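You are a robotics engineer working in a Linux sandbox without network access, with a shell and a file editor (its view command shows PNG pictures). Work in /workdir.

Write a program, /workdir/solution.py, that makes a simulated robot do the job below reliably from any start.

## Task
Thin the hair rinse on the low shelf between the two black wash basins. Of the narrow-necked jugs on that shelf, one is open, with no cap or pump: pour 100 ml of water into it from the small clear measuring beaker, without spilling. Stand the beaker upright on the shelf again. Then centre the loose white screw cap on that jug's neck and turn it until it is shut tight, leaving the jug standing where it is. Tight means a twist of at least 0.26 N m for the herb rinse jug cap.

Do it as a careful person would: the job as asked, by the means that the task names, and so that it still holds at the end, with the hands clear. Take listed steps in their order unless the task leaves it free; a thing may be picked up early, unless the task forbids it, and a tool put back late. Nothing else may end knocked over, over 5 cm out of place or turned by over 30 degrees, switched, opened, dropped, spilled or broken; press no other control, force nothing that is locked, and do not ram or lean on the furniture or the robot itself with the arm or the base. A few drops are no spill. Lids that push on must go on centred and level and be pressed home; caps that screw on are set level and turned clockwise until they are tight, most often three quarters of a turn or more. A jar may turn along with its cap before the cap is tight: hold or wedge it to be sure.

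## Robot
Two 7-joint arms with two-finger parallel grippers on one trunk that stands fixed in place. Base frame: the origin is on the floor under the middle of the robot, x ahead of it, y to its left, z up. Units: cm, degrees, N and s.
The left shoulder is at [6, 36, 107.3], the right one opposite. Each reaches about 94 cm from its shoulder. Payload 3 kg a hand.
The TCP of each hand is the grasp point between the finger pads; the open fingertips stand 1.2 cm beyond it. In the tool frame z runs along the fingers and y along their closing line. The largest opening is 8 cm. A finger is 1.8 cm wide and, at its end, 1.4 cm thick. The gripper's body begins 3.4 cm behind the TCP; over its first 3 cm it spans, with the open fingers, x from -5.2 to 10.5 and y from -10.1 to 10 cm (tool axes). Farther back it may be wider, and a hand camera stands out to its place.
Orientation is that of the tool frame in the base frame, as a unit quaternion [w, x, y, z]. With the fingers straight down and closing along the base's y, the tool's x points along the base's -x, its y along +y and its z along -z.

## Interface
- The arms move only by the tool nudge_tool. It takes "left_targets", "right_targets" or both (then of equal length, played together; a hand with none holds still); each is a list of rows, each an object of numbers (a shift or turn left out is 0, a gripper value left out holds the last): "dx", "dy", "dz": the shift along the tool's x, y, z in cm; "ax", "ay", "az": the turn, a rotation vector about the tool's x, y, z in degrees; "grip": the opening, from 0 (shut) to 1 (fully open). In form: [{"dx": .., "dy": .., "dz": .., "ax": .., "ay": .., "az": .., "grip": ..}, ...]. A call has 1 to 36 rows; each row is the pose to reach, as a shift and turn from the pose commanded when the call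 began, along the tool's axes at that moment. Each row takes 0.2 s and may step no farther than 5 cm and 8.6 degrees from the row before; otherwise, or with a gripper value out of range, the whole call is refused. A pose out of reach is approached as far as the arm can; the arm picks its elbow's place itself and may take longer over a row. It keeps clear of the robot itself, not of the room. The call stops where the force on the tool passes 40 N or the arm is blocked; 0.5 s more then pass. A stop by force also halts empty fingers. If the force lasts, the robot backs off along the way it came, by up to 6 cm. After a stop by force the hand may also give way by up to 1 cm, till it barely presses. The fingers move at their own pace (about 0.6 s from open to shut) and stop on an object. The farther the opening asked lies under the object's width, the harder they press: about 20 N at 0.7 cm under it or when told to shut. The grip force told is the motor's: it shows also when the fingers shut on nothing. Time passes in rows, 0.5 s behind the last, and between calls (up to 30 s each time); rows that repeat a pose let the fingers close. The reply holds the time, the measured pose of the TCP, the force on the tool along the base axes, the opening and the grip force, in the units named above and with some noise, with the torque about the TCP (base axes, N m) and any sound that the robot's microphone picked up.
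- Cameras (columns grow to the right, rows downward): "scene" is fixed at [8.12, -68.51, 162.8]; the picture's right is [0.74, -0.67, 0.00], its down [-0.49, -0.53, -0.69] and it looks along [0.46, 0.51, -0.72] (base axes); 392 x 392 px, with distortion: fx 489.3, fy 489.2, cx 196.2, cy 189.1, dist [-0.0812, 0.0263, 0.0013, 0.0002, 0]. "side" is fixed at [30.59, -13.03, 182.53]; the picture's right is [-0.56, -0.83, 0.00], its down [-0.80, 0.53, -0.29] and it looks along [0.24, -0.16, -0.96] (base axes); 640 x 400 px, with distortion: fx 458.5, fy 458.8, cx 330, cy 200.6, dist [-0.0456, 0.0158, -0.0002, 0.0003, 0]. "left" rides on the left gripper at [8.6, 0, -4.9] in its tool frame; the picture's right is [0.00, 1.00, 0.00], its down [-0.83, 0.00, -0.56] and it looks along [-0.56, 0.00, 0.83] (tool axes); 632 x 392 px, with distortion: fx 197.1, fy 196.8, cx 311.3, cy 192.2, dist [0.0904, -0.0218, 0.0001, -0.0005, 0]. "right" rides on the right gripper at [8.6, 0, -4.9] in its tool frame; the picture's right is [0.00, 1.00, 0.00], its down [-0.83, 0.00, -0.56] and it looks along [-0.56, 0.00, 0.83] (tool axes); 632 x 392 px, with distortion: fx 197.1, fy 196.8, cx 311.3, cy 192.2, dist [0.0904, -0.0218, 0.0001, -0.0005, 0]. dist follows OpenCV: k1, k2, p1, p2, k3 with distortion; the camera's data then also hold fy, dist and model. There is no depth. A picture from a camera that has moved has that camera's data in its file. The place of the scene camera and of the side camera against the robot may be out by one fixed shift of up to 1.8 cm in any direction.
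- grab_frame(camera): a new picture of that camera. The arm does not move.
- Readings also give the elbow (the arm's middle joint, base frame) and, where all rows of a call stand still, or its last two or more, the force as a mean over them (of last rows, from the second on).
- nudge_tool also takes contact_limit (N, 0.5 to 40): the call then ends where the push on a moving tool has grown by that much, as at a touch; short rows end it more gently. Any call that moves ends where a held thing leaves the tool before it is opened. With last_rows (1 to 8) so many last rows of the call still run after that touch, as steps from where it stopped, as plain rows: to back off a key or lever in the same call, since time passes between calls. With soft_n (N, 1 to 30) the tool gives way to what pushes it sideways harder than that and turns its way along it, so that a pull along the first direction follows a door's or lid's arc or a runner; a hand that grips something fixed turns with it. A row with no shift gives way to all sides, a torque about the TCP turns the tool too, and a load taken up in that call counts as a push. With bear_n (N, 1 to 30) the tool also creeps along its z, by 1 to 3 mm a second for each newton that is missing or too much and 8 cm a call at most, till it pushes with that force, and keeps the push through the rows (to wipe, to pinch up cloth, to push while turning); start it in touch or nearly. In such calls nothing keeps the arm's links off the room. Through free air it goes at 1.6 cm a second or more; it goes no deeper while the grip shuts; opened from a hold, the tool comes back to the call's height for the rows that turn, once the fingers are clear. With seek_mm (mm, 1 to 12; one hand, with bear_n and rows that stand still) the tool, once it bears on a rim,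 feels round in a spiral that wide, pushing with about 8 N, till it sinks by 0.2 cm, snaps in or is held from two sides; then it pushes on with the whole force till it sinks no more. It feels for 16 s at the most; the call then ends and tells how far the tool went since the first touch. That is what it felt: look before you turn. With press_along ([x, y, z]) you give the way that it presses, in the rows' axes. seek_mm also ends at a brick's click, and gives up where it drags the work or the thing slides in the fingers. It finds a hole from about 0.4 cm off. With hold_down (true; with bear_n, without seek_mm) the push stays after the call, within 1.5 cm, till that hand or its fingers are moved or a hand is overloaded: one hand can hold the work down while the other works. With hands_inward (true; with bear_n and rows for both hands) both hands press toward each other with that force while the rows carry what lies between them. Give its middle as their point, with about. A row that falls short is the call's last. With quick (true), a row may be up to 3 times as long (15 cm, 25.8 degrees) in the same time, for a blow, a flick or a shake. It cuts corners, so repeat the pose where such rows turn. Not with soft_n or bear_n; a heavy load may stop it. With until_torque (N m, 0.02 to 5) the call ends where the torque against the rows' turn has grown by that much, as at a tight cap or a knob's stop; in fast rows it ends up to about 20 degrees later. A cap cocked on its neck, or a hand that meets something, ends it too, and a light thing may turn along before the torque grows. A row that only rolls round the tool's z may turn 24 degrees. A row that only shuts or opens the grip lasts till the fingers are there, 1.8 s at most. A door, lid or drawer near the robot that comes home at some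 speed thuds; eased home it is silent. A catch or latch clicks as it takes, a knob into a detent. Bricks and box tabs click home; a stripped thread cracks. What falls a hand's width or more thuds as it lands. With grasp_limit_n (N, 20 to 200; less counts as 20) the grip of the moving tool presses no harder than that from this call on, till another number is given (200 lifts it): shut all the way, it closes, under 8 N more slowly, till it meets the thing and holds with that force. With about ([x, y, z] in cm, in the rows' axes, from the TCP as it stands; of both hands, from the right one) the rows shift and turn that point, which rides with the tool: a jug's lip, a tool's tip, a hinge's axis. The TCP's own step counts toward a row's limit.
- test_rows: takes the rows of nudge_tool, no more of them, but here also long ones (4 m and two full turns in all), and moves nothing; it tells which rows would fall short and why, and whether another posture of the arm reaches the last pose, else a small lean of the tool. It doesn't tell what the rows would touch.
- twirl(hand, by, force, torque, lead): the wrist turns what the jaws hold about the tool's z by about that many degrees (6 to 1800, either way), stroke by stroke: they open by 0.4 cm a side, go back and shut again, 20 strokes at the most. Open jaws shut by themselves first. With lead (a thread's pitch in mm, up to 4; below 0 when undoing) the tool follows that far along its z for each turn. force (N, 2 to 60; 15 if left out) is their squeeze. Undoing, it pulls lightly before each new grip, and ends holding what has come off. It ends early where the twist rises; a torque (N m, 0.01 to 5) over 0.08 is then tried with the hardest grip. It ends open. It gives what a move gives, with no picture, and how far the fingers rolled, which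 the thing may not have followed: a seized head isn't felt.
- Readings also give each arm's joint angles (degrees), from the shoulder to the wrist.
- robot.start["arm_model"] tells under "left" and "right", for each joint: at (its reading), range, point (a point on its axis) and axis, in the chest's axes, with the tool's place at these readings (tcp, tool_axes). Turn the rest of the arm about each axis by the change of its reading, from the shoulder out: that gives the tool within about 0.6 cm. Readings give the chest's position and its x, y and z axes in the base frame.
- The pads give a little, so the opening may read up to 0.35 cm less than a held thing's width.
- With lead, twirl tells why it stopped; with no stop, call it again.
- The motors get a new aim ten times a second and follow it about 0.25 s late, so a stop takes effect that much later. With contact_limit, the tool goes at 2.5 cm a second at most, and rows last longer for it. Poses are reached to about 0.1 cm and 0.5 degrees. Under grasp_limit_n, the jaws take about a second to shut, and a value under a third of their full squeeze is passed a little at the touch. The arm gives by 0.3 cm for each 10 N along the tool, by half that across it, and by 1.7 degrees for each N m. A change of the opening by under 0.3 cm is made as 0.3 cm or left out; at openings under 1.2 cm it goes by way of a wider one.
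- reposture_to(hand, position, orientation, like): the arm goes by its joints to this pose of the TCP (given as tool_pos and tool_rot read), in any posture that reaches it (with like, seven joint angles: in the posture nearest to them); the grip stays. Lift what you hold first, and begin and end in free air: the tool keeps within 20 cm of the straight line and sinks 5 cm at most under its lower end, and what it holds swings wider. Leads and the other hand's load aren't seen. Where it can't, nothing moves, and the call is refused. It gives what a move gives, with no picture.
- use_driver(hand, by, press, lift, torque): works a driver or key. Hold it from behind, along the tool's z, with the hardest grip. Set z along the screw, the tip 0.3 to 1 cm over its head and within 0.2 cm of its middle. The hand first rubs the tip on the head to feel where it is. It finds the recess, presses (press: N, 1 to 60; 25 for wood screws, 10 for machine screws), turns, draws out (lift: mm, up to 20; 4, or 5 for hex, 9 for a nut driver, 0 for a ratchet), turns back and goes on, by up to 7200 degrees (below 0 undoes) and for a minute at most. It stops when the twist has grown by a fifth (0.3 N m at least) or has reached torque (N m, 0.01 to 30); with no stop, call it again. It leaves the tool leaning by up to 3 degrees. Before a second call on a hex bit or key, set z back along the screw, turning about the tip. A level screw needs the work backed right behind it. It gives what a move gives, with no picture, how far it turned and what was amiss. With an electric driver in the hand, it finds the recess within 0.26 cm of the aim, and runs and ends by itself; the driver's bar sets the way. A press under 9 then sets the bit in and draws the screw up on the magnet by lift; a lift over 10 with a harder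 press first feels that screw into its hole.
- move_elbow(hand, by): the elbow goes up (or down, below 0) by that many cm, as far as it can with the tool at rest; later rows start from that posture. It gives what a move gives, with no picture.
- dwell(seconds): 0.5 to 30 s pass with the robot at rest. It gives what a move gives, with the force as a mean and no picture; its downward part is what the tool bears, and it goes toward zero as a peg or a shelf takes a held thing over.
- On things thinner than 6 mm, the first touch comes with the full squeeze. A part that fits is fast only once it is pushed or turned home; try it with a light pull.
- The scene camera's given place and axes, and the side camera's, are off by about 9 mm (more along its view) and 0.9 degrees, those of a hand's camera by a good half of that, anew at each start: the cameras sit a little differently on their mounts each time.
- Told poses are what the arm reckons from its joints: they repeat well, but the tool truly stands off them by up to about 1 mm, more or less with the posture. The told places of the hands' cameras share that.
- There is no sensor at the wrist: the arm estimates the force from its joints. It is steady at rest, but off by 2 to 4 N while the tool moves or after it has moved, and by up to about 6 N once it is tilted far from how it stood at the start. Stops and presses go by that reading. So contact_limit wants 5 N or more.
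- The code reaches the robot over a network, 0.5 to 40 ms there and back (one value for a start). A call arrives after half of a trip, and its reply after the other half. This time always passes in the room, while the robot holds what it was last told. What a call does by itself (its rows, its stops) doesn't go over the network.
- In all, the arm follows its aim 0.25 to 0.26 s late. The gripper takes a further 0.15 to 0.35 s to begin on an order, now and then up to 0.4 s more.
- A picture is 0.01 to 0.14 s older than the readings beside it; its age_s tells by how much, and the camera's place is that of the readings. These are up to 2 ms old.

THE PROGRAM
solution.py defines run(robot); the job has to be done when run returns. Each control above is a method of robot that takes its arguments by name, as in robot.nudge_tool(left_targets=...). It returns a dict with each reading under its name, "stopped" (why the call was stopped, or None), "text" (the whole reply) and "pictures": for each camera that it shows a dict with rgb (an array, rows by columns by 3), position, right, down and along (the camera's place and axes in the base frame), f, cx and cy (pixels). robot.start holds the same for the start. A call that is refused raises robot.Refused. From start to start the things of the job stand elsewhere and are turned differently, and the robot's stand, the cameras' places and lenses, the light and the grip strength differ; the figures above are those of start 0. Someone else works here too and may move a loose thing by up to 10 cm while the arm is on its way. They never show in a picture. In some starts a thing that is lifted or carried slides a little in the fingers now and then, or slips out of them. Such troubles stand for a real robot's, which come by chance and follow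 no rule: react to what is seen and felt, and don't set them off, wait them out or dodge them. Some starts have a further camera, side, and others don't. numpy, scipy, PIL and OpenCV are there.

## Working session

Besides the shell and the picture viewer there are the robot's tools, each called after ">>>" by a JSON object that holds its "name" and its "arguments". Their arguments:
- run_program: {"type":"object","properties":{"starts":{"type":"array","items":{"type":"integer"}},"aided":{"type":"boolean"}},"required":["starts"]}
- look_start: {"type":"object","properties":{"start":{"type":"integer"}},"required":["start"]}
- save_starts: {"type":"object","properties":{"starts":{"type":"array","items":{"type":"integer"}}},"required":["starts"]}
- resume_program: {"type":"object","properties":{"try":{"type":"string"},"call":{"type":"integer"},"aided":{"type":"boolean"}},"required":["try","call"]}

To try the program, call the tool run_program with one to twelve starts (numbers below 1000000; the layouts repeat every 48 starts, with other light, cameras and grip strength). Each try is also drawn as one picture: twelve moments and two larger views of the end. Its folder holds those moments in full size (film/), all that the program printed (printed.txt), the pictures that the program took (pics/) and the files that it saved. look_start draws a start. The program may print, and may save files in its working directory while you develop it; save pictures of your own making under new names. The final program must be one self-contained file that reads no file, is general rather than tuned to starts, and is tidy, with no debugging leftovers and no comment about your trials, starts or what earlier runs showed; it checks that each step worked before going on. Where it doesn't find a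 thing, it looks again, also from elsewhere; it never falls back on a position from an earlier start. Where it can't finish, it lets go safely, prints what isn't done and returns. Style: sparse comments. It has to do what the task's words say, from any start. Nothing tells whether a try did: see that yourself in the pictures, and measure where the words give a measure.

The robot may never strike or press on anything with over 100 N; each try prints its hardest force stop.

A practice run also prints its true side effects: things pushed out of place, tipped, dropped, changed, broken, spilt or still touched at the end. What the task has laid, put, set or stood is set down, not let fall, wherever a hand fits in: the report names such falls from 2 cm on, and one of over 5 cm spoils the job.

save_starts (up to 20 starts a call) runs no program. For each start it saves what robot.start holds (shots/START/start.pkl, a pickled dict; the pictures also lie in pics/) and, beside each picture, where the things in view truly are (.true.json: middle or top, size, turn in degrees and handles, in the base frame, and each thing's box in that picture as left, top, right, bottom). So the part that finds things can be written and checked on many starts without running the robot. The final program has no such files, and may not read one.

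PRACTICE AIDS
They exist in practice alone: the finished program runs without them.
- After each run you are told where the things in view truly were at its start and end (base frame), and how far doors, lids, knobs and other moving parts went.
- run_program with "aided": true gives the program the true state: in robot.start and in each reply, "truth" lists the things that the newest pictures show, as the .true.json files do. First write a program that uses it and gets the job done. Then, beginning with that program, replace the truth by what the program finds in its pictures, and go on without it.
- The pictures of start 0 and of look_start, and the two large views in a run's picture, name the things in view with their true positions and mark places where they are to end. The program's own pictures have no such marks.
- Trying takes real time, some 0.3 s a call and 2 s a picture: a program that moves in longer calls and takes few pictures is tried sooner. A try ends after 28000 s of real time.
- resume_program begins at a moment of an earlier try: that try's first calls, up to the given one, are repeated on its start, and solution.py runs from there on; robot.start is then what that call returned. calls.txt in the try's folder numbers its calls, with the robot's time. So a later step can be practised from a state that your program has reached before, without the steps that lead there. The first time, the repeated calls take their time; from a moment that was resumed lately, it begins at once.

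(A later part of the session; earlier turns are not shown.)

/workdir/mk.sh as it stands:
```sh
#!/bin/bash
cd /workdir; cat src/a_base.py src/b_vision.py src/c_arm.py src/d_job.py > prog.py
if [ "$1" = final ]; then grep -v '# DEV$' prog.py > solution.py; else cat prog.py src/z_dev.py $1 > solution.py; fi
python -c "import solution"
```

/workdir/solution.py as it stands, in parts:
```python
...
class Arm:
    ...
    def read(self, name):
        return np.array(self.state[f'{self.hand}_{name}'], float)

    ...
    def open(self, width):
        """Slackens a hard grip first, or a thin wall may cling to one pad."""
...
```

```bash
cd /workdir; cat src/d_job.py
```

```text
# The job

PARKED = [38.0, 28.0, 122.0]
SIDE_POSTURE = [55, 5, -30, 140, -105, 45, -40]
DOWN_POSTURE = [0, -10, 0, 130, 0, 60, 0]
SURVEY = [((-12, 0, 16), downward()), ((-8, 2, 12), downward(45)), ((-3, 6, 9), downward(90)),
          ((-12, 0, 10), downward(30, roll=-25)), ((-12, 0, 8), downward(lean=-18)),
          ((-12, 0, 10), downward(-30, roll=25)), ((-3, -6, 9), downward(-90)),
          ((-8, -2, 12), downward(-45)), ((-6, 0, 7), downward())]
CAP_LOOKOUTS = [((-8, 0, 8), downward()), ((-9, 7, 9), downward(30)), ((-9, -7, 9), downward(-30)),
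                ((-13, 0, 8), downward(lean=-15))]
NECK_LOOKOUTS = [((-3, -6, 9), downward(-90)), ((-8, -7, 9), downward(-75)), ((-3, 6, 9), downward(90))]
# Pitch of the fingers, their depth under the rim, and how far they stay short of the beaker's axis.
BEAKER_GRASPS = [(0, 3.0, 0.35), (10, 2.2, 0.5), (16, 1.6, 0.55), (22, 1.4, 0.55)]
POUR_HEADING = -40
POUR_STEP = 1.0  # of tilt in a row
POUR_LAG = 4.0  # the water stands a little over the lip, which is worth this much tilt
CAP_DEPTH = 0.35  # of the grasp point under the cap's top: held deeper, its wall can catch on a pad
CAP_LEAD = 0.4
CAP_SEAT = 0.7  # of the cap's top over the neck, before it is turned
CAP_YAW = 55  # of the hand, where it begins to turn the cap


class Job:
    def __init__(self, robot):
        self.robot, self.arm = robot, Arm(robot, 'right')
        self.mount = np.zeros(6)
        self.row = self.neck = self.neck_turn = self.beaker = self.cap = self.jar = None
        self.held = self.heading = self.cap_path = None
        self.pours = 0
        self.to_do = ['pour the water', 'stand the beaker on the shelf', 'screw the cap on']

    def work(self):
        idle = Arm(self.robot, 'left')
        idle.try_move((np.array(PARKED), idle.pose[1]))
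        self.find_jugs()
        self.survey()
        self.add_water()
        self.close_jug()

    def look(self):
        self.arm.rest()
        return View(self.robot.grab_frame(camera='right')['pictures']['right'], self.mount)

    def check_held(self):
        """Follows what is held if it has slid in the fingers. Returns the view."""
        view = self.look()
        if not self.arm.holds(*self.held.width):
            raise Slipped(f'the {self.held.name} slipped out of the fingers')
        self.held.update(view, self.arm.pose)
        return view

    def placing(self, point, axes):
        """The hand's pose that gives the held thing that pose."""
        hand = axes @ self.held.pose[1].T
        return point - hand @ self.held.pose[0], hand

    def grasp(self, kind):
        self.arm.shut()
        return self.arm.holds(*kind.width)

    def release(self, width=OPENING):
        self.held = None
        self.arm.open(width)

    # Finding things

    def shelf_plane(self, over_shelf):
        return Plane(self.row[:2] - (26, 28), self.row[:2] + (2, 33), self.row[2] - JUG_HEIGHT + over_shelf, 0.12)

    def on_shelf(self, points):
        x, y, _ = np.moveaxis(points - self.row, -1, 0)
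        return (x > -20.5) & (x < -4) & (y > -22) & (y < 29)

    def posts(self, *loose):
        return (fittings(self.row) + jug_posts(self.neck) + [np.r_[self.jar, 6.2]]
                + [np.r_[top, radius] for top, radius in loose])

    def find_jugs(self):
        views = [View(self.robot.start['pictures'][name]) for name in ('right', 'left')]
        start = self.arm.pose[0]
        for shift in ((0, 0, 0), (-4, 10, 0), (-4, 18, -4), (0, -8, 2)):
            if any(shift):
                self.arm.try_move((start + shift, downward(lean=-10)))
                views = [self.look()]
            row, score = max((find_row(view, ROW_HEIGHT) for view in views), key=lambda found: found[1])
            note('row', row, score)  # DEV
            if score > 0.55:
                self.row = row
                return
        raise Unfinished('the row of jugs was not found')

    def survey(self):
        for shift in ((0, 0, 0), (-2, 2, 1), (-1, -3, 2)):
            views = []
            for offset, axes in SURVEY:
                self.arm.try_move((self.row + offset + shift, axes))
                views.append(self.look())
                if len(views) == 1:
                    self.row = find_row(views[0], self.row[2])[0]
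            mount = calibrate(views)
            note('mount', mount)  # DEV
            if mount is None:
                continue
            self.mount = mount
            self.row = find_row(views[0], self.row[2])[0]
            if not self.see_neck(views, [views[2], views[6]]):
                continue
            self.row[2] = self.neck[2]
            if np.linalg.norm(self.neck - self.row) < 1.2:
                self.row = self.neck.copy()
            plane = self.shelf_plane(JAR_HEIGHT)
            self.jar = plane.peak(plane.rings(views, JAR_RADIUS) * self.on_shelf(plane.points))[0]
            note('jar', self.jar - self.row)  # DEV
            if self.see_beaker(views) and self.see_cap(views):
                return
        raise Unfinished('the open jug, the beaker or the cap was not found')

    def search(self, name, see, lookouts):
        for pose in lookouts:
            self.arm.try_move(pose)
            if see([self.look()]):
                return
        raise Unfinished(f'the {name} was not found')

    def see_neck(self, views, close=None):
        """Its height is measured only when two close views are given."""
        plane = Plane(self.row[:2] - (16, 9), self.row[:2] + (7, 9), self.row[2], 0.08)
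        guess, _ = plane.peak(plane.rings(views, 1.6))
        found, score = fit_neck(close or views, np.r_[guess, 0], (0.3, 0.3, 0.3 if close else 0, 20))
        note('neck', found, score)  # DEV
        if score > 0.55:
            self.neck, self.neck_turn = found[:3], found[3]
        return score > 0.55

    def neck_in_place(self, view):
        """Follows a small shift of the jug."""
        found, score = fit_neck([view], np.r_[self.neck, self.neck_turn], (0.25, 0.25, 0, 4))
        note('neck check', found - np.r_[self.neck, self.neck_turn], score)  # DEV
        shift = np.linalg.norm(found[:3] - self.neck)
        if score > 0.55 and shift > 0.15:
            self.neck, self.neck_turn = found[:3], found[3]
        return score > 0.55 or (score > 0.35 and shift < 0.3)

    def see_beaker(self, views, height_spread=0.0):
        plane = self.shelf_plane(BEAKER_HEIGHT - 0.05)
        guess, votes = plane.peak(plane.rings(views, RIM_RADIUS) * self.on_shelf(plane.points))
        rim, score = fit_standing_beaker(views, guess, (0.3, 0.3, height_spread))
        note('beaker', rim, votes, score)  # DEV
        found = votes + score > 0.85
        if found:
            self.beaker = rim
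        return found

    def see_cap(self, views):
        top, score = find_cap(views, self.shelf_plane(CAP_HEIGHT))
        note('cap', top, score)  # DEV
        found = score > 0.45 and self.on_shelf(top)
        if found:
            self.cap = top
        return found

    # The water

    def side_lookouts(self):
        x = max(self.row[0] - 20, 40)
        return [(np.r_[x, self.row[1:] + (y, 6)], forward(heading, pitch))
                for y, heading, pitch in ((7, -30, 35), (13, -20, 50), (1, -35, 50), (-4, -45, 40))]

    def beaker_approach(self, heading, pitch, depth, short):
        """Poses above, before and round the beaker."""
        ahead = forward(heading)[:, 2]
        point = self.beaker - depth * UP - short * ahead
        return [(point - 5 * ahead + 7 * UP, forward(heading, pitch + 12)),
                (point - 2 * ahead + 0.7 * UP, forward(heading, pitch)), (point, forward(heading, pitch))]

    def plan_beaker_grasp(self):
        for grasp in BEAKER_GRASPS:
            options = []
            for heading in range(-50, 11, 10):
                path = self.beaker_approach(heading, *grasp)
                room = clearance(swept([self.arm.pose] + path), self.posts((self.cap, 2.2)))
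                options.append((min(room, 1.5) - 0.01 * abs(heading + 20), heading, path))
            for merit, heading, path in sorted(options, reverse=True)[:4]:
                note('plan', grasp, heading, merit)  # DEV
                if merit > 0 and self.arm.can_reach(*path):
                    return heading, *grasp
        raise Unfinished('there is no room to grasp the beaker')

    def measure(self, views):
        """The water in the standing beaker, from those views that show its rim well."""
        fits = [(view, *fit_standing_beaker([view], self.beaker)) for view in views]
        note('rims', *[np.r_[rim - self.beaker, score] for _, rim, score in fits])  # DEV
        fits = [fit for fit in fits if fit[2] > 0.45 and np.linalg.norm(fit[1] - self.beaker) < 0.45]
        level, sureness = fit_level(*list(zip(*fits))[:2]) if fits else (0, 0)
        note('level', level, sureness, volume(level), *[volume(fit_level([v], [r])[0]) for v, r, _ in fits])  # DEV
        return volume(level) if sureness > 0.15 else None

    def take_beaker(self):
        """Grasps the beaker, and returns the water in it."""
        for _ in range(6):
            self.search('beaker', self.see_beaker, self.side_lookouts())
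            plan, planned = self.plan_beaker_grasp(), self.beaker
            self.arm.move(self.beaker_approach(*plan)[0])
            views = [self.look()]
            if not self.see_beaker(views) or np.linalg.norm(self.beaker - planned) > 1:
                continue
            above, before, around = self.beaker_approach(*plan)
            if self.arm.try_move(before, around, step=1.0, turn=3.0):
                views.append(self.look())
                rim, score = fit_standing_beaker(views[1:], self.beaker)
                water = self.measure(views) if score > 0.45 and np.linalg.norm(rim - self.beaker) < 0.5 else None
                if water and self.grasp(HeldBeaker):
                    view, self.heading = self.look(), plan[0]
                    self.beaker[:2] = fit_standing_beaker([view], self.beaker)[0][:2]
                    self.held = HeldBeaker(view, self.arm.pose, self.beaker, self.heading)
                    return water
                self.release()
            self.arm.move(before, above, step=1.0, turn=3.0)
        raise Unfinished('the beaker could not be measured and picked up')

    def holding(self, rim, heading, tilt=0.0):
        return self.placing(rim, forward(heading, tilt))

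    def pouring(self, tilt, back=0.0, up=0.0):
        """The lip over the neck, high enough for the beaker's wall to clear it."""
        lip = (self.neck - 0.5 * forward(POUR_HEADING)[:, 2]
               + (-back, 0, up + 0.65 + 1.5 * np.tan(np.radians(min(86 - tilt, 58)))))
        return self.holding(lip - BORE_TOP * forward(POUR_HEADING, tilt)[:, 2], POUR_HEADING, tilt)

    def carrying(self):
        return self.holding(self.row + (-14, 7, 3), -30, 12)

    def pour(self, water, keep):
        """Tilts the beaker over the neck until that much is left. False if the neck is not where it was."""
        first, last = brim_tilt(water) - 4, min(brim_tilt(keep) + POUR_LAG, 87.0)
        ready = min(44.0, first - 3)
        near = min(28.0, ready), 6, 2
        self.arm.move(self.holding(self.beaker + (-1.5, 0, 7), self.heading), self.carrying(), self.pouring(*near),
                      step=1.2, turn=3.0)
        seen = self.neck_in_place(self.check_held())
        self.arm.move(self.pouring(ready, up=1), step=0.8, turn=2.5)
        seen |= self.neck_in_place(self.check_held())
        if seen:
            self.arm.move(*map(self.pouring, np.linspace(ready, first, 3)), step=0.8, turn=2.0)
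            self.check_held()
            self.pours += 1
            # In one brisk sweep: a trickle clings to the beaker's wall and runs back along it.
            tilts = np.linspace(first, last, min(int((last - first) / POUR_STEP) + 2, 37))
            self.arm.nudge(self.arm.rows(map(self.pouring, tilts[1:])))
            note('swept', first, last, self.arm.state['stopped'])  # DEV
            self.check_held()
            self.arm.try_move(*map(self.pouring, np.r_[np.arange(last, ready, -2.4), ready]))
        self.arm.move(self.pouring(*near), self.carrying(), step=1.5, turn=4.0)
        return seen

    @staticmethod
    def leaving(pose, heading):
        """Straight back from the beaker until the fingers are off its wall, then up."""
        (point, axes), ahead = pose, forward(heading)[:, 2]
        return [(point - 2.2 * ahead + 0.3 * UP, axes), (point - 5 * ahead + 7 * UP, axes @ rotation([0, -12, 0]))]

    def plan_beaker_place(self):
        """A free spot and a heading that leave room to grasp the cap."""
        reach, posts = swept(self.cap_approach(*self.plan_cap_grasp()[1:])), self.posts((self.cap, 2.2))
        spots = []
        for x, y in itertools.product(np.arange(-14.5, -10, 1.0), np.arange(-4, 21, 1.0)):
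            rim = np.r_[self.row[:2] + (x, y), self.beaker[2]]
            room = min(clearance(reach, [np.r_[rim, 3.5]]), clearance(rim[None] - 9.5 * UP, posts) - 3.5)
            spots.append((min(room, 1.5) - 0.03 * np.linalg.norm(rim - self.beaker), rim))
        options = []
        for (merit, rim), heading in itertools.product(sorted(spots, key=lambda s: -s[0])[:12], range(-50, 11, 10)):
            path = [self.carrying(), self.holding(rim + (-1.5, 0, 7), heading), self.holding(rim, heading)]
            options.append((merit + min(clearance(swept(path), posts), 1.5) - 0.01 * abs(heading + 20), rim, heading, path))
        for merit, rim, heading, path in sorted(options, key=lambda o: -o[0])[:30]:
            note('place', merit, rim - self.row, heading)  # DEV
            if self.arm.can_reach(*path, *self.leaving(path[-1], heading)):
                return rim, heading
        return self.beaker, self.heading

    def free_beaker(self):
        """A pad may cling to the thin wall and draw the beaker aside. Wiped down the wall, it comes off."""
        self.release()
        for _ in range(4):
            seen, (point, axes) = self.see_beaker([self.look()], 0.15), self.arm.pose
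            aside = (self.beaker - point) @ axes[:, 1] * axes[:, 1]
            note('free', self.beaker, float(seen), aside)  # DEV
            if not (seen and 0.35 < np.linalg.norm(aside) < 1.5):
                return
            self.arm.try_move((point - 0.3 * UP, axes), (point + 0.4 * aside - 0.8 * UP, axes), step=0.1, contact_limit=18)
            self.arm.try_move((np.r_[(point + aside)[:2], self.arm.pose[0][2]], axes), step=0.15, contact_limit=18)

    def stand_beaker(self):
        """Sets the beaker down, and returns the water in it."""
        self.check_held()
        rim, heading = self.plan_beaker_place()
        self.arm.move(self.holding(rim + (-1.5, 0, 7), heading), self.holding(rim + 2.5 * UP, heading), step=1.5, turn=4.0)
        self.check_held()
        self.arm.try_move(self.holding(rim + 1.2 * UP, heading), step=0.5, turn=2.0)
        self.arm.try_move(self.holding(rim - 1.8 * UP, heading), step=0.13, contact_limit=7)
        note('down by', self.arm.pose[0] - self.holding(rim, heading)[0])  # DEV
        self.beaker, views = rim, []
        self.free_beaker()
        for pose in self.leaving(self.arm.pose, heading):
            self.arm.try_move(pose, step=0.8, turn=3.0)
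            views.append(self.look())
        if not self.see_beaker(views[1:]):
            self.search('standing beaker', self.see_beaker, self.side_lookouts())
        return self.measure(views)

    def add_water(self):
        self.arm.move((self.row + (-14, 0, 14), downward()))
        self.arm.reposture(self.side_lookouts()[0], SIDE_POSTURE)
        for _ in range(6):
            water = self.take_beaker()
            if not self.pours:
                full = water
            try:
                if full - water >= ENOUGH:
                    self.stand_beaker()
                    break
                self.arm.move(self.holding(self.beaker + 2 * UP, self.heading), step=0.4)
                self.check_held()
                neck_seen = self.pour(water, full - DOSE)
                water = self.stand_beaker()
            except Slipped as reason:
                print(f'Starting again: {reason}.')
                self.withdraw()
                continue
            note('POURED', water and full - water, 'of', full)  # DEV
            if water and full - water >= ENOUGH:
                break
            if not neck_seen:
                self.search('open jug', self.see_neck, self.side_lookouts())
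        else:
            raise Unfinished('too little water was poured')
        print(f'Poured {full - water:.0f} ml.')
        self.to_do = self.to_do[2:]
        self.arm.move(self.side_lookouts()[0])
        self.arm.reposture((self.row + (-14, 0, 14), downward()), DOWN_POSTURE)

    # The cap

    def cap_approach(self, yaw, aside):
        axes = downward(yaw)
        point = self.cap - CAP_DEPTH * UP + aside * axes[:, 1]
        return [(np.r_[point[:2], self.row[2] + 6], axes), (point + 5 * UP, axes), (point, axes)]

    def plan_cap_grasp(self, *loose):
        return max((min(clearance(swept(self.cap_approach(yaw, aside)), self.posts(*loose)), 1.5)
                    - 0.005 * abs(yaw) - 0.2 * abs(aside), yaw, aside)
                   for yaw in range(-40, 41, 10) for aside in (-1.4, -0.7, 0, 0.7, 1.4))

    def feel_shelf(self, point, axes):
        """Lowers the hand gently till it touches. False if that is not at about the point."""
        self.arm.try_move((point + 0.8 * UP, axes), step=0.5, contact_limit=10)
        self.arm.try_move((point - 1.0 * UP, axes), step=0.05, contact_limit=6)
        return abs(self.arm.pose[0][2] - point[2]) < 0.8

    def take_cap(self):
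        """False if the cap was not where it had been seen."""
        self.search('cap', self.see_cap, [(self.row + offset, axes) for offset, axes in CAP_LOOKOUTS])
        (room, *plan), planned = self.plan_cap_grasp((self.beaker, 3.5)), self.cap
        note('cap plan', room, plan)  # DEV
        if room < -0.5:
            raise Unfinished('there is no room to grasp the cap')
        high, low, _ = self.cap_approach(*plan)
        self.arm.move(high, low, step=2.0)
        if self.see_cap([self.look()]) and np.linalg.norm(self.cap - planned) < 0.8:
            high, low, (point, axes) = self.cap_approach(*plan)
            on_shelf = self.feel_shelf(point, axes)
            note('touch', self.arm.pose[0] - point, self.arm.read('ft_force'))  # DEV
            self.arm.ease(0.2)
            note('eased', self.arm.pose[0] - point, self.arm.read('ft_force'))  # DEV
            if on_shelf and self.grasp(HeldCap):
                self.held, self.cap_path = HeldCap(CAP_DEPTH), (high, low, (point, axes))
                self.look()  # DEV
            else:
                self.release()
        self.arm.move(low, high, step=1.2)
        return self.held is not None

    def return_cap(self):
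        high, low, (point, axes) = self.cap_path
        self.arm.move(high, low, step=1.5)
        self.feel_shelf(point, axes)
        self.arm.ease(0.1)
        self.release()
        self.arm.move(low, high, step=1.5)

    def capping(self, offset):
        return self.placing(self.neck + offset + CAP_HEIGHT * UP, rotation(CAP_YAW * UP))

    def cap_pose(self, cap):
        point, axes = self.arm.pose
        return point + axes @ cap.pose[0], axes @ cap.pose[1]

    def seat_cap(self):
        """Feels round the rim till the cap sinks onto the neck. False if it doesn't, or lies askew in the fingers."""
        lookouts = [(self.neck + offset, axes) for offset, axes in NECK_LOOKOUTS]
        self.arm.move(lookouts[0])
        if not self.neck_in_place(self.check_held()):
            self.search('open jug', self.see_neck, lookouts)
        if not self.held.seen or (abs(self.held.place) > (0.9, 0.5, 1.0, 10)).any():
            return False
        self.arm.move(self.capping((-3, 0, 2.4)), self.capping(0.65 * UP), step=1.0)
        for aside in np.vstack([0 * UP, 0.2 * circle(6), 0.4 * circle(12)]) @ downward(CAP_YAW).T:
            self.check_held()
            self.arm.move(self.capping(aside + 0.65 * UP))
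            self.arm.try_move(self.capping(aside - 1.9 * UP), step=0.15, contact_limit=6)
            top, _ = self.cap_pose(self.held)
            note('seat', top - self.neck)  # DEV
            if abs(top[2] - self.neck[2] - CAP_SEAT) < 0.6:
                self.neck = top - CAP_SEAT * UP
                self.look()  # DEV
                return True
            self.arm.move(self.capping(aside + 0.65 * UP))
        self.arm.move(self.capping((-3, 0, 2.4)), step=1.0)
        return False

    def hold_cap(self, middle, yaw):
        self.release(5.8)
        for _ in range(2):
            self.arm.move((middle, downward(yaw)), turn=8.0)
        if not self.grasp(HeldCap):
            raise Unfinished('the cap is not on the neck')

    def turn_cap(self, angle, rate, press):
        """Turns the cap clockwise under a push. True if the thread resisted."""
        axes = self.arm.pose[1]  # DEV
        press = min(press, 0.85 * float(self.arm.read('grasp_force')))
        self.arm.nudge([{}] * 6, bear_n=press, hold_down=True)
        before = self.arm.read('moment')[2]
        self.arm.nudge([{'az': a} for a in np.linspace(0, angle, int(angle / rate) + 2)[1:].tolist()],
                       bear_n=press, until_torque=0.9)
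        resisted = 'torque' in (self.arm.state['stopped'] or '') or self.arm.read('moment')[2] - min(before, 0) > 0.4
        note('stroke', angle, press, self.arm.pose[0] - self.neck, turn_of(axes.T @ self.arm.pose[1]), before, self.arm.read('moment')[2], self.arm.read('ft_force'), self.arm.state['stopped'])  # DEV
        self.arm.ease()
        self.look()  # DEV
        return resisted

    def tighten(self):
        """Runs the cap on lightly, then bears down on it so that the jug stays put while the thread binds."""
        middle = self.neck + (CAP_SEAT - CAP_DEPTH) * UP
        for angle in (115, 115):
            self.hold_cap(middle, CAP_YAW)
            self.turn_cap(angle, 8, 5)
            middle[2] -= CAP_LEAD * angle / 360
        bearings = []
        for angle in [63] + [15] * 16:
            self.hold_cap(middle, 30)
            bearings.append(handle_bearing(self.look(), self.arm.pose[0]))
            note('bearing', bearings[-1])  # DEV
            # Under this push, the jug follows only a cap that is tight.
            if bearings[0] - bearings[-1] > 3 or self.turn_cap(angle, 5, 22):
                break
            middle[:2] = self.arm.pose[0][:2]
        else:
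            raise Unfinished('the cap did not get tight')
        cap = HeldCap(0.5)
        cap.update(self.look(), self.arm.pose)
        top, axes = self.cap_pose(cap)
        note('final', top - self.neck, np.degrees(np.arccos(min(axes[2, 2], 1))))  # DEV
        if top[2] > self.neck[2] + CAP_SEAT + 0.3 or axes[2, 2] < np.cos(np.radians(7)):
            raise Unfinished('the cap sits crooked')

    def close_jug(self):
        for _ in range(6):
            try:
                if self.take_cap():
                    if self.seat_cap():
                        break
                    self.return_cap()
            except Slipped as reason:
                print(f'Starting again: {reason}.')
                self.withdraw()
        else:
            raise Unfinished('the cap could not be set on the neck')
        self.tighten()
        self.to_do = []
        print('The cap is tight.')

    # Leaving

    def withdraw(self):
        """Opens the hand and takes it up over the jugs, away from the wall."""
        self.release()
        if self.row is None:
            return
        point, axes = self.arm.pose
        point = point - 1.9 * axes[:, 2]
        clear = np.r_[min(point[0], self.row[0] - 14), point[1], max(point[2], self.row[2] + 10)]
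        over = np.r_[max(point[0] - 4, clear[0]), point[1], max(point[2] + 2, self.row[2] + 4)]
        self.arm.try_move((point, axes), (over, axes), (clear, axes), step=1.2)
        self.look()  # DEV

    def put_down(self):
        """Sets down what is held; where its place can't be reached, on what is under it."""
        try:
            if isinstance(self.held, HeldBeaker):
                self.stand_beaker()
            elif self.held:
                self.return_cap()
        except (Unfinished, self.robot.Refused):
            if self.held and self.arm.holds(*self.held.width):
                point, axes = self.arm.pose
                self.arm.try_move((np.r_[point[:2], self.row[2] - JUG_HEIGHT], axes), step=0.4, contact_limit=7)


def run(robot):
    job = Job(robot)
    for step in (job.work, job.put_down, job.withdraw):
        try:
            step()
        except (Unfinished, robot.Refused) as reason:
            print(f'Stopped: {reason}.')
    if job.to_do:
        print(f"Not done: {', '.join(job.to_do)}.")
```

```bash
cd /workdir; sed -n 28,42p runs/064_start133/nudges.txt | cut -c1-330; cat runs/064_start133/printed.txt | cut -c1-220 | head -70; cat src/c_arm.py
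```

```text
102.2 open<release n=3 grip=1.0 p=[52.68, -15.48, 72.39] w=7.99 g=0.0 F=[1.5, -2.0, 0.5] M=[-0.2, 0.21, 0.22] []
104.5 follow<_dev_follow n=3 grip=None p=[50.56, -15.07, 72.68] w=7.99 g=0.0 F=[0.2, -2.4, -0.3] M=[-0.19, 0.2, 0.3] []
108.1 follow<_dev_follow n=10 grip=None p=[47.78, -14.64, 79.37] w=7.99 g=0.0 F=[0.1, -2.0, -0.1] M=[-0.14, 0.18, 0.21] []
111.8 follow<_dev_follow n=9 grip=None p=[47.34, -22.5, 98.25] w=7.99 g=0.1 F=[-1.0, -1.2, -0.3] M=[0.05, 0.06, 0.08] []
115.4 follow<_dev_follow n=1 grip=None p=[53.42, -29.62, 106.25] w=7.99 g=0.0 F=[-0.8, -1.6, -0.4] M=[-0.03, -0.08, 0.02] []
116.7 follow<_dev_follow n=4 grip=None p=[59.48, -29.72, 100.13] w=7.99 g=0.1 F=[0.2, 0.0, 0.6] M=[-0.09, -0.13, 0.01] []
123.0 follow<_dev_follow n=20 grip=None p=[52.55, -29.63, 71.92] w=7.99 g=0.0 F=[0.8, -0.4, 0.3] M=[0.01, 0.14, -0.06] []
126.5 follow<_dev_follow n=9 grip=None p=[52.63, -29.57, 67.62] w=7.99 g=0.0 F=[-0.7, -0.2, -0.2] M=[-0.12, -0.18, -0.03] []
131.0 follow<_dev_follow n=24 grip=None p=[52.69, -29.57, 66.74] w=7.99 g=0.1 F=[-0.4, -1.3, 0.6] M=[0.0, -0.23, -0.13] ['stops so far: 1, the hardest at 40 N', 'stopped in row 20 (right hand): the force on the tool passed its limit at 40 N (the readings are from after the stop); the commanded pose is now the measured one']
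132.0 ease<take_cap n=2 grip=None p=[52.66, -29.61, 66.95] w=7.99 g=0.1 F=[-0.9, -1.4, -0.2] M=[0.09, -0.25, -0.17] ['stops so far: 1, the hardest at 40 N']
133.9 shut<grasp n=3 grip=0.0 p=[52.67, -29.61, 66.95] w=4.09 g=22.8 F=[-0.8, -1.3, 0.2] M=[0.07, -0.27, -0.14] ['stops so far: 1, the hardest at 40 N']
140.3 follow<_dev_follow n=24 grip=None p=[52.54, -29.53, 94.59] w=4.09 g=22.3 F=[-0.6, -0.1, 0.3] M=[0.05, -0.08, -0.04] ['stops so far: 1, the hardest at 40 N']
141.4 follow<_dev_follow n=3 grip=None p=[52.61, -29.57, 98.22] w=4.09 g=22.7 F=[-0.6, 0.4, -0.3] M=[-0.15, -0.18, -0.1] ['stops so far: 1, the hardest at 40 N']
143.7 follow<_dev_follow n=8 grip=None p=[64.45, -35.72, 101.17] w=4.09 g=22.4 F=[0.1, -0.2, -0.7] M=[-0.18, -0.08, -0.06] ['stops so far: 1, the hardest at 40 N']
150.5 follow<_dev_follow n=24 grip=None p=[66.82, -29.59, 94.8] w=4.09 g=22.3 F=[0.1, 0.6, -0.8] M=[-0.21, -0.12, -0.03] ['stops so far: 1, the hardest at 40 N']
Poured 101 ml.
The cap is tight.
# The arm and the room it has

class Arm:
    def __init__(self, robot, hand):
        self.robot, self.hand, self.state = robot, hand, robot.start

    def read(self, name):
        return np.array(self.state[f'{self.hand}_{name}'], float)

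    @property
    def pose(self):
        return self.read('tool_pos'), Rotation.from_quat(np.roll(self.read('tool_rot'), -1)).as_matrix()

    def rows(self, poses):
        here, axes = self.pose
        return [dict(zip(('dx', 'dy', 'dz', 'ax', 'ay', 'az'), np.r_[(p - here) @ axes, turn_of(axes.T @ r)].tolist()))
                for p, r in poses]

    def nudge(self, rows, **options):
        self.state = self.robot.nudge_tool(**{f'{self.hand}_targets': rows}, **options)
        if 'left the tool' in (self.state['stopped'] or ''):
            raise Slipped('what was held slipped out of the fingers')

    def near(self, pose, shift, angle):
        return (np.array(apart(self.pose, pose)) < (shift, angle)).all()

    def follow(self, poses, **options):
        """False if the path was cut short."""
        for k in range(0, len(poses), 24):
            part = poses[k:k + 24]
            self.nudge(self.rows(part), **options)
            if self.state['stopped'] or not self.near(part[-1], 2, 8):
                return False
        return True

    def try_move(self, *poses, step=2.5, turn=7.0, **options):
        for path in (poses, poses[-1:]):
            if not self.follow(between([self.pose, *path], step, turn), **options):
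                return False
            if self.near(poses[-1], 0.5, 2.5):
                return True
        return False

    def move(self, *poses, **options):
        if not self.try_move(*poses, **options):
            raise Unfinished(f"the arm did not get through ({self.state['stopped'] or 'out of reach'})")

    def can_reach(self, *poses):
        rows = self.rows(between([self.pose, *poses], 6.0, 15.0))
        reply = self.robot.test_rows(**{f'{self.hand}_targets': rows})
        note('test', reply['text'][:200])  # DEV
        return 'every row is in reach' in reply['text']

    def reposture(self, pose, like):
        orientation = np.roll(Rotation.from_matrix(pose[1]).as_quat(), 1)
        self.state = self.robot.reposture_to(hand=self.hand, position=pose[0].tolist(),
                                             orientation=orientation.tolist(), like=like)
        self.move(pose)

    def shut(self, force=200):
        for _ in range(3):
            self.nudge([{'grip': 0.0}] * 3, grasp_limit_n=force)
            if self.read('grasp_force') > 5:
                break

    def open(self, width):
        """Slackens a hard grip first, or a thin wall may cling to one pad."""
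        if self.read('grasp_force') > 25:
            self.shut(20)
        for asked in (width, width - 0.4) * 3:
            self.nudge([{'grip': asked / OPENING}] * 3)
            if self.read('width') > asked - 0.3:
                return
            note('NOT OPEN', asked, self.read('width'))  # DEV
        raise Unfinished('the fingers do not open')

    def holds(self, least, most):
        return least < self.read('width') < most and self.read('grasp_force') > 5

    def ease(self, gap=0.0):
        """Draws the tool back by as much as the arm gives under its push, and by the gap."""
        self.nudge([{'dz': -0.03 * max(float(self.read('ft_force')[2]), 0.0) - gap}] * 2)

    def rest(self, seconds=0.5):
        self.state = self.robot.dwell(seconds=seconds)


def box(*ranges):
    return np.array(list(itertools.product(*(np.linspace(a, b, int((b - a) / 1.5) + 2) for a, b in ranges))))


HAND = np.vstack([
    box((-1, 1), (4, 6), (-3.4, 1.2)), box((-1, 1), (-6, -4), (-3.4, 1.2)),
    box((-1.7, 1.7), (-10.2, 10.2), (-6.4, -3.4)), box((-2.7, 2.7), (-10.2, 10.2), (-10.4, -7)),
    box((-5.2, -2.7), (-1.6, 1.6), (-9.6, -4.4)), box((3, 10.5), (-1.3, 1.3), (-9, -3.5)),
    *(5 * circle(16) - depth * UP for depth in range(11, 30, 3))])


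def swept(poses, shape=HAND):
    return np.vstack([p + shape @ r.T for p, r in [poses[0]] + between(poses, 2.0, 10.0)])


def clearance(points, posts):
    """The gap from the points to upright cylinders, given as x, y, top and radius."""
    posts = np.asarray(posts)
    side = np.hypot(points[:, :1] - posts[:, 0], points[:, 1:2] - posts[:, 1]) - posts[:, 3]
    above = points[:, 2:] - posts[:, 2]
    return np.min(np.hypot(side.clip(0), above.clip(0)) + np.maximum(side, above).clip(max=0))


def jug_posts(neck):
    return [np.r_[neck + offset, radius] for offset, radius in (
        ((0, 0, 0.3), 2.1), ((0, 0, -4), 4.0), ((0, 0, -7), 6.0), ((-4, -3.4, -4), 1.6))]


def fittings(row):
    """The capped jugs, the pump jug, the strainer and the basins, from the middle of the row of jugs."""
    return jug_posts(row + (0, JUG_PITCH, 0)) + jug_posts(row - (0, JUG_PITCH, 0)) + [
        np.r_[row + offset, radius] for offset, radius in (
            ((4.4, 25.8, -4), 7.6), ((4.4, 25.8, 9), 2.5), ((-1, 22.3, 9), 2.0), ((-15.1, 27.1, -23.3), 3.8),
            ((-14, 46, -2), 16.7), ((-14, -39, -2), 16.7))]
```

```bash
cd /workdir; ./mk.sh final; grep -nE "note\(|DEV|truth|pickle|open\(.*['\"]|import " solution.py; wc -l solution.py; python -m pyflakes solution.py 2>&1 | head; python -c "import ast;ast.parse(open('solution.py').read())"; sed -n 1,375p solution.py
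```

```text
5:import itertools
7:import cv2
8:import numpy as np
9:from scipy.optimize import brentq, least_squares
10:from scipy.spatial.transform import Rotation
977 solution.py
python3.13: No module named pyflakes
"""Pours 100 ml from the measuring beaker into the open jug, then screws the cap on tight.

The right arm does the work and its hand camera does the measuring. Units: cm, degrees, ml, N.
"""
import itertools

import cv2
import numpy as np
from scipy.optimize import brentq, least_squares
from scipy.spatial.transform import Rotation

DOSE, ENOUGH = 100.0, 94.0
ROW_HEIGHT = 92.2
JUG_HEIGHT, JUG_PITCH, NECK_HALF_WIDTH = 26.8, 11.8, 1.5
CAP_RADIUS, CAP_HEIGHT = 2.1, 1.8
JAR_RADIUS, JAR_HEIGHT = 5.4, 22.0
BEAKER_HEIGHT, BEAKER_FLOOR, BORE_FOOT, BORE_TOP, RIM_RADIUS = 10.0, 0.2, 2.55, 3.25, 3.29
OPENING = 8.0
UP = np.array([0.0, 0.0, 1.0])


class Unfinished(Exception):
    pass


class Slipped(Unfinished):
    pass


# Geometry. A pose is a pair of a position and a rotation matrix.

def rotation(vector):
    return Rotation.from_rotvec(vector, degrees=True).as_matrix()


def turn_of(matrix):
    return Rotation.from_matrix(matrix).as_rotvec(degrees=True)


def forward(heading, pitch=0.0):
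    """Fingers along the heading and pitched down, camera on top."""
    return rotation([0, 0, heading]) @ rotation([0, pitch, 0]) @ [[0, 0, 1], [0, -1, 0], [1, 0, 0]]


def downward(yaw=0.0, roll=0.0, lean=0.0):
    """Fingers down, camera toward the robot."""
    return rotation([roll, lean, 0]) @ rotation([0, 0, yaw]) @ np.diag([-1.0, 1.0, -1.0])


def apart(a, b):
    return np.linalg.norm(a[0] - b[0]), np.linalg.norm(turn_of(a[1].T @ b[1]))


def between(poses, step=2.5, turn=7.0):
    """Poses along straight lines through the given ones, without the first."""
    path = []
    for a, b in zip(poses, poses[1:]):
        shift, angle = apart(a, b)
        count = int(max(1, np.ceil(shift / step), np.ceil(angle / turn)))
        spin = turn_of(a[1].T @ b[1])
        path += [(a[0] + (b[0] - a[0]) * t, a[1] @ rotation(spin * t))
                 for t in np.arange(1, count + 1) / count]
    return path


def circle(count):
    angle = np.linspace(0, 2 * np.pi, count, endpoint=False)
    return np.column_stack([np.cos(angle), np.sin(angle), np.zeros(count)])


def bore(height):
    return BORE_FOOT + (BORE_TOP - BORE_FOOT) * height / BEAKER_HEIGHT


def volume(level, tilt=0.0):
    """Water in the beaker when its surface crosses the axis at that level."""
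    height = BEAKER_FLOOR + (BEAKER_HEIGHT - BEAKER_FLOOR) * (np.arange(1000) + 0.5) / 1000
    radius = bore(height)
    u = np.clip((height - level) / max(np.tan(np.radians(tilt)), 0.01) / radius, -1, 1)
    return np.mean(radius ** 2 * (np.arccos(u) - u * np.sqrt(1 - u * u))) * (BEAKER_HEIGHT - BEAKER_FLOOR)


def brim_tilt(water):
    """The tilt at which that much water just reaches the lip."""
    def held(tilt):
        return volume(BEAKER_HEIGHT - BORE_TOP * np.tan(np.radians(tilt)), tilt)
    return brentq(lambda tilt: held(tilt) - np.clip(water, held(85.0), held(1.0)), 1.0, 85.0)


# Vision

class View:
    """A picture. The mount is the error in the camera's told place: a shift and a turn."""

    def __init__(self, picture, mount=np.zeros(6)):
        self.picture = picture
        self.colour = cv2.GaussianBlur(picture['rgb'].astype(np.float32), (0, 0), 0.6)
        self.grey = self.colour.mean(axis=2)
        self.slope = np.dstack(np.gradient(self.grey)[::-1])
        self.remount(mount)

    def remount(self, mount):
        axes = np.column_stack([self.picture[key] for key in ('right', 'down', 'along')])
        self.eye = self.picture['position'] + axes @ mount[:3]
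        self.axes = axes @ rotation(mount[3:])

    def lens(self):
        p = self.picture
        matrix = np.array([[p['f'], 0, p['cx']], [0, p.get('fy', p['f']), p['cy']], [0, 0, 1.0]])
        return matrix, np.asarray(p.get('dist', np.zeros(5)), float)

    def rays(self, pixels):
        flat = cv2.undistortPointsIter(np.reshape(pixels, (-1, 1, 2)), *self.lens(), None, None, (3, 30, 1e-9))
        return np.column_stack([flat.reshape(-1, 2), np.ones(len(flat))])

    def project(self, points):
        matrix, (k1, k2, p1, p2, k3) = self.lens()
        local = (points - self.eye) @ self.axes
        depth = np.maximum(local[..., 2], 1e-3)
        x, y = np.clip(local[..., 0] / depth, -2, 2), np.clip(local[..., 1] / depth, -1.5, 1.5)
        r2 = x * x + y * y
        gain = 1 + r2 * (k1 + r2 * (k2 + r2 * k3))
        return (matrix[0, 0] * (x * gain + 2 * p1 * x * y + p2 * (r2 + 2 * x * x)) + matrix[0, 2],
                matrix[1, 1] * (y * gain + 2 * p2 * x * y + p1 * (r2 + 2 * y * y)) + matrix[1, 2])

    def sample(self, image, points):
        """The image's values at the points, NaN outside the picture."""
        u, v = (a.astype(np.float32).reshape(-1, a.shape[-1]) for a in self.project(points))
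        values = cv2.remap(image, u, v, cv2.INTER_LINEAR, borderValue=(np.nan,) * 4)
        return values.reshape(points.shape[:-1] + image.shape[2:])


def features(view):
    grey = cv2.createCLAHE(2.0, (6, 4)).apply(cv2.cvtColor(view.picture['rgb'], cv2.COLOR_RGB2GRAY))
    points, codes = cv2.SIFT_create(2500, contrastThreshold=0.015,
                                    enable_precise_upscale=True).detectAndCompute(grey, None)
    if len(points) < 20:
        raise Unfinished('the hand camera shows nothing')
    return view.rays(np.array([point.pt for point in points])), np.sqrt(codes / codes.sum(1, keepdims=True))


def epipolar_error(a, b, rays_a, rays_b):
    essential = a.axes.T @ np.cross(b.eye - a.eye, b.axes.T).T
    line_a, line_b = rays_b @ essential.T, rays_a @ essential
    size = np.sqrt((line_a[:, :2] ** 2 + line_b[:, :2] ** 2).sum(1))
    return a.picture['f'] * (rays_a * line_a).sum(1) / size


def calibrate(views):
    """The mount with which the views agree best on the features that they share, None if too few."""
    pairs = []
    for (a, (rays_a, codes_a)), (b, (rays_b, codes_b)) in itertools.combinations(
            [(view, features(view)) for view in views], 2):
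        if np.linalg.norm(a.eye - b.eye) < 3:
            continue
        likeness = codes_a @ codes_b.T
        match = likeness.argmax(1)
        second, first = np.partition(likeness, -2, axis=1)[:, -2:].T
        sure = (1 - first < 0.64 * (1 - second)) & (likeness.argmax(0)[match] == np.arange(len(match)))
        ra, rb = rays_a[sure], rays_b[match[sure]]
        keep = (abs(epipolar_error(a, b, ra, rb)) < 8) & (np.linalg.norm(ra - rb, axis=1) > 0.02)
        if keep.sum() > 8:
            pairs.append((a, b, ra[keep], rb[keep]))

    def errors(mount):
        for view in views:
            view.remount(mount)
        return np.concatenate([epipolar_error(*pair) for pair in pairs] + [mount / 2])

    mount = np.zeros(6)
    for scale in (2.0, 0.5):
        mount = least_squares(errors, mount, loss='cauchy', f_scale=scale).x
    return mount if (abs(errors(mount)) < 1).sum() > 150 else None


class Plane:
    """A level grid onto which pictures are laid to search them."""

    def __init__(self, low, high, z, step):
        x, y = np.meshgrid(np.arange(low[0], high[0], step), np.arange(low[1], high[1], step), indexing='ij')
        self.points, self.step = np.dstack([x, y, np.full_like(x, z)]), step

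    def offsets(self, reach):
        line = np.arange(-int(reach / self.step), int(reach / self.step) + 1) * self.step
        return line[:, None] + 1j * line

    def discs(self, image, radius):
        """How much higher the image is within the radius than just outside it."""
        r = abs(self.offsets(2 * radius)) / radius
        inside, outside = r < 0.85, (r > 1.4) & (r < 2)
        return cv2.filter2D(np.nan_to_num(image), -1, inside / inside.sum() - outside / outside.sum())

    def rings(self, views, radius):
        """How well edges follow a ring of that radius, over the views that show it."""
        offset = self.offsets(radius + 0.5)
        band = np.exp(-((abs(offset) - radius) / 0.15) ** 2)
        kernel = band * np.exp(2j * np.angle(offset)) / band.sum()
        votes, seen = 0, 0
        for view in views:
            grey = view.sample(view.grey, self.points)
            dx, dy = np.gradient(grey, self.step)
            slope = np.nan_to_num(dx + 1j * dy)
            field = slope ** 2 / (abs(slope) ** 2 + 15 ** 2)
            votes += cv2.filter2D(field.real, -1, kernel.real) + cv2.filter2D(field.imag, -1, kernel.imag)
            seen += cv2.filter2D(np.isfinite(grey).astype(np.float32), -1, abs(kernel))
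        return votes / np.maximum(seen, 0.6 * len(views))

    def peak(self, score):
        index = np.unravel_index(score.argmax(), score.shape)
        return self.points[index], score[index]


def climb(score, guess, spread):
    """Maximises a score that takes a batch of parameter rows."""
    random, best = np.random.default_rng(0), np.asarray(guess, float)
    for k in range(16):
        tries = best + random.normal(size=(200, len(best))) * spread * 0.8 ** k
        tries[0] = best
        values = score(tries)
        best = tries[values.argmax()]
    return best, values.max()


def alignment(view, outlines, softness):
    """How well the picture's edges run along closed outlines, point by point, from -1 to 1."""
    u, v = view.project(outlines)
    along = np.roll(u + 1j * v, 1, -1) - np.roll(u + 1j * v, -1, -1)
    slope = np.nan_to_num(view.sample(view.slope, outlines)) @ (1, 1j)
    return -((slope * np.exp(-1j * np.angle(along))) ** 2).real / (abs(slope) ** 2 + softness ** 2)


def contrast(a, b, scale):
    return np.nan_to_num(np.tanh((a - b) / scale))


def ridge(view, centres, outline, width):
    """How much brighter an outline is than its two sides, from -1 to 1."""
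    scales = np.array([1 - width, 1, 1 + width])[:, None, None, None]
    inner, on, outer = view.sample(view.grey, centres[:, None] + scales * outline)
    return (contrast(on, inner, 10) + contrast(on, outer, 10)).mean(-1) / 2


def find_row(view, cap_top):
    """The place between the yellow and the lilac jug cap."""
    plane = Plane((30, -75), (100, 15), cap_top, 0.25)
    red, green, blue = np.moveaxis(view.sample(view.colour, plane.points), -1, 0)
    light = red + green + blue + 90
    yellow = plane.discs((np.minimum(red, green) - blue) / light, CAP_RADIUS) / 0.25
    lilac = plane.discs((blue + 0.3 * red - 1.3 * green) / light, CAP_RADIUS) / 0.05
    slack, shift = np.ones((7, 7), np.uint8), round(JUG_PITCH / plane.step)
    both = np.minimum(np.roll(cv2.dilate(yellow, slack), shift, 1), np.roll(cv2.dilate(lilac, slack), -shift, 1))
    return plane.peak(cv2.GaussianBlur(both, (0, 0), 2))


def fit_neck(views, guess, spread):
    """The neck's mouth is a rounded square: x, y, z and its turn."""
    rays = circle(64)
    outline = NECK_HALF_WIDTH * rays / ((abs(rays) ** 3.2).sum(1) ** (1 / 3.2))[:, None]

    def score(rows):
        turned = outline @ rotation(rows[:, 3:] * UP).transpose(0, 2, 1)
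        return np.mean([ridge(view, rows[:, :3], turned, 0.11) for view in views], axis=0)
    return climb(score, guess, spread)


def fit_standing_beaker(views, guess, spread=(0.3, 0.3, 0.15)):
    """The middle of the rim."""
    def score(rows):
        return np.mean([ridge(view, rows, RIM_RADIUS * circle(96), 0.05) for view in views], axis=0)
    return climb(score, guess, spread)


def fit_level(views, rims):
    """The water's depth in the standing beaker: its surface is bluer and darker than the wall."""
    levels = np.arange(BEAKER_FLOOR + 0.05, BEAKER_HEIGHT - 0.5, 0.02)
    score = 0
    for view, rim in zip(views, rims):
        middles = rim + (levels - BEAKER_HEIGHT)[:, None] * UP
        red, green, blue = np.moveaxis(view.colour, -1, 0)
        tint = (green + blue) / 2 - red - 0.15 * view.grey
        inner, outer = (view.sample(tint, middles[:, None] + (bore(levels) + side)[:, None, None] * circle(128))
                        for side in (-0.15, 0.15))
        score += contrast(inner, outer, 5).mean(-1) / len(views)
    score = cv2.GaussianBlur(score, (0, 0), 2).ravel()
    return levels[score.argmax()], score.max()


def find_cap(views, plane):
    """The middle of the white cap's top."""
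    white = [plane.discs(view.sample(view.colour.min(axis=2), plane.points) / 255, CAP_RADIUS) for view in views]
    guess, _ = plane.peak(np.mean(white, axis=0) * np.clip(plane.rings(views, CAP_RADIUS) + 0.3, 0, 1))
    out = circle(72)

    def brighter(view, tops):
        edge = tops[:, None] + CAP_RADIUS * out
        edge -= CAP_HEIGHT * UP * (((view.eye - edge) * out).sum(-1, keepdims=True) > 0)
        gap = 1.3 * np.linalg.norm(guess - view.eye) / view.picture['f']
        return contrast(*view.sample(view.grey, np.array([edge - gap * out, edge + gap * out])), 100).mean(-1)
    return climb(lambda rows: np.mean([brighter(view, rows) for view in views], axis=0), guess, (0.3, 0.3, 0))


def handle_bearing(view, neck):
    """The direction from the neck in which the jug's white handle stands out."""
    bearings = np.arange(175, 265)
    points = neck - 4.5 * UP + np.linspace(4, 6.5, 20)[:, None, None] * circle(360)[bearings]
    light = np.nan_to_num(view.sample(view.grey, points)).mean(0)
    return bearings[np.convolve(light, np.ones(11), 'same').argmax()]


class HeldBeaker:
    """The beaker's pose in the hand: its origin is the middle of the rim, its x the axis."""
    name, width = 'beaker', (5.5, 7.0)

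    def __init__(self, view, tool, rim, heading):
        self.first = (rim - tool[0]) @ tool[1], tool[1].T @ forward(heading)
        self.slide = np.zeros(2)
        self.bias, _ = climb(lambda rows: self.match(view, tool, rows), np.zeros(5), (0.15, 0.1, 0.15, 1.5, 1.5))

    @property
    def pose(self):
        return self.first[0] + np.insert(self.slide, 1, 0), self.first[1]

    def match(self, view, tool, changes):
        axes = tool[1] @ rotation(np.insert(changes[:, 3:], 0, 0, axis=1)) @ self.first[1]
        middles = tool[0] + (self.first[0] + changes[:, None, :3]) @ tool[1].T
        out = np.roll(circle(72), 1, axis=1) @ axes.transpose(0, 2, 1)
        outer, inner = (alignment(view, middles + (RIM_RADIUS + side) * out, 2.5) for side in (0.11, -0.09))
        return (outer + 0.5 * inner).mean(-1)

    def update(self, view, tool):
        """Between the pads it can slide along the hand's x and, less readily, its z."""
        slides = np.array(list(itertools.product(np.arange(-45, 46) * 0.06, np.arange(-9, 13) * 0.08)))
        score = self.match(view, tool, self.bias + slides @ np.eye(5)[[0, 2]])
        best = np.argmax(score - 0.15 * abs(slides[:, 1]) - 0.12 * abs(slides - self.slide).clip(max=0.4).sum(1))
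        if score[best] > 0.45:
            self.slide = slides[best]


class HeldCap:
    """The cap's pose in the hand: its origin is the middle of the top, its z the axis."""
    name, width = 'cap', (3.7, 4.6)

    def __init__(self, depth):
        self.place, self.seen = np.array([0, 0, -depth, 0]), False

    @property
    def pose(self):
        return self.place[:3], rotation([0, self.place[3], 0]) @ downward()

    def update(self, view, tool):
        """The place is the top's x, y and z, and a tilt about the line between the fingers."""
        def match(rows):
            axes = tool[1] @ rotation(rows[:, 3:] * (0, 1, 0)) @ downward()
            out = circle(72) @ axes.transpose(0, 2, 1)
            top = tool[0] + rows[:, None, :3] @ tool[1].T + (CAP_RADIUS - 0.035) * out
            facing = ((view.eye - top) * out).sum(-1) > 0
            foot = top - CAP_HEIGHT * axes[:, None, :, 2]
            return (alignment(view, top, 4) + facing * alignment(view, foot, 4)).mean(-1)
        tries = self.place + np.random.default_rng(0).uniform(-1, 1, (3000, 4)) * (1.2, 0.2, 0.8, 20)
        place, score = max((climb(match, guess, (0.2, 0.05, 0.15, 3))
                            for guess in (self.place, tries[match(tries).argmax()])), key=lambda fit: fit[1])
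        if score > 0.7 and (not self.seen or (abs(place - self.place) > (0.3, 0.3, 0.3, 4)).any()):
            self.place, self.seen = place * (1, 0, 1, abs(place[3]) > 3), True


# The arm and the room it has

class Arm:
    def __init__(self, robot, hand):
        self.robot, self.hand, self.state = robot, hand, robot.start

    def read(self, name):
        return np.array(self.state[f'{self.hand}_{name}'], float)

    @property
```

```bash
cd /workdir; cp solution.py final_v3.py; md5sum solution.py; grep -n "#" solution.py | cut -c1-160
```

```text
c0b89dac195024bc736d101a71d2fc8d  solution.py
30:# Geometry. A pose is a pair of a position and a rotation matrix.
90:# Vision
366:# The arm and the room it has
487:# The job
499:# Pitch of the fingers, their depth under the rim, and how far they stay short of the beaker's axis.
502:POUR_STEP = 1.0  # of tilt in a row
503:POUR_LAG = 4.0  # the water stands a little over the lip, which is worth this much tilt
504:CAP_DEPTH = 0.35  # of the grasp point under the cap's top: held deeper, its wall can catch on a pad
506:CAP_SEAT = 0.7  # of the cap's top over the neck, before it is turned
507:CAP_YAW = 55  # of the hand, where it begins to turn the cap
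552:    # Finding things
642:    # The water
724:            # In one brisk sweep: a trickle clings to the beaker's wall and runs back along it.
813:    # The cap
915:            # Under this push, the jug follows only a cap that is tight.
943:    # Leaving
```

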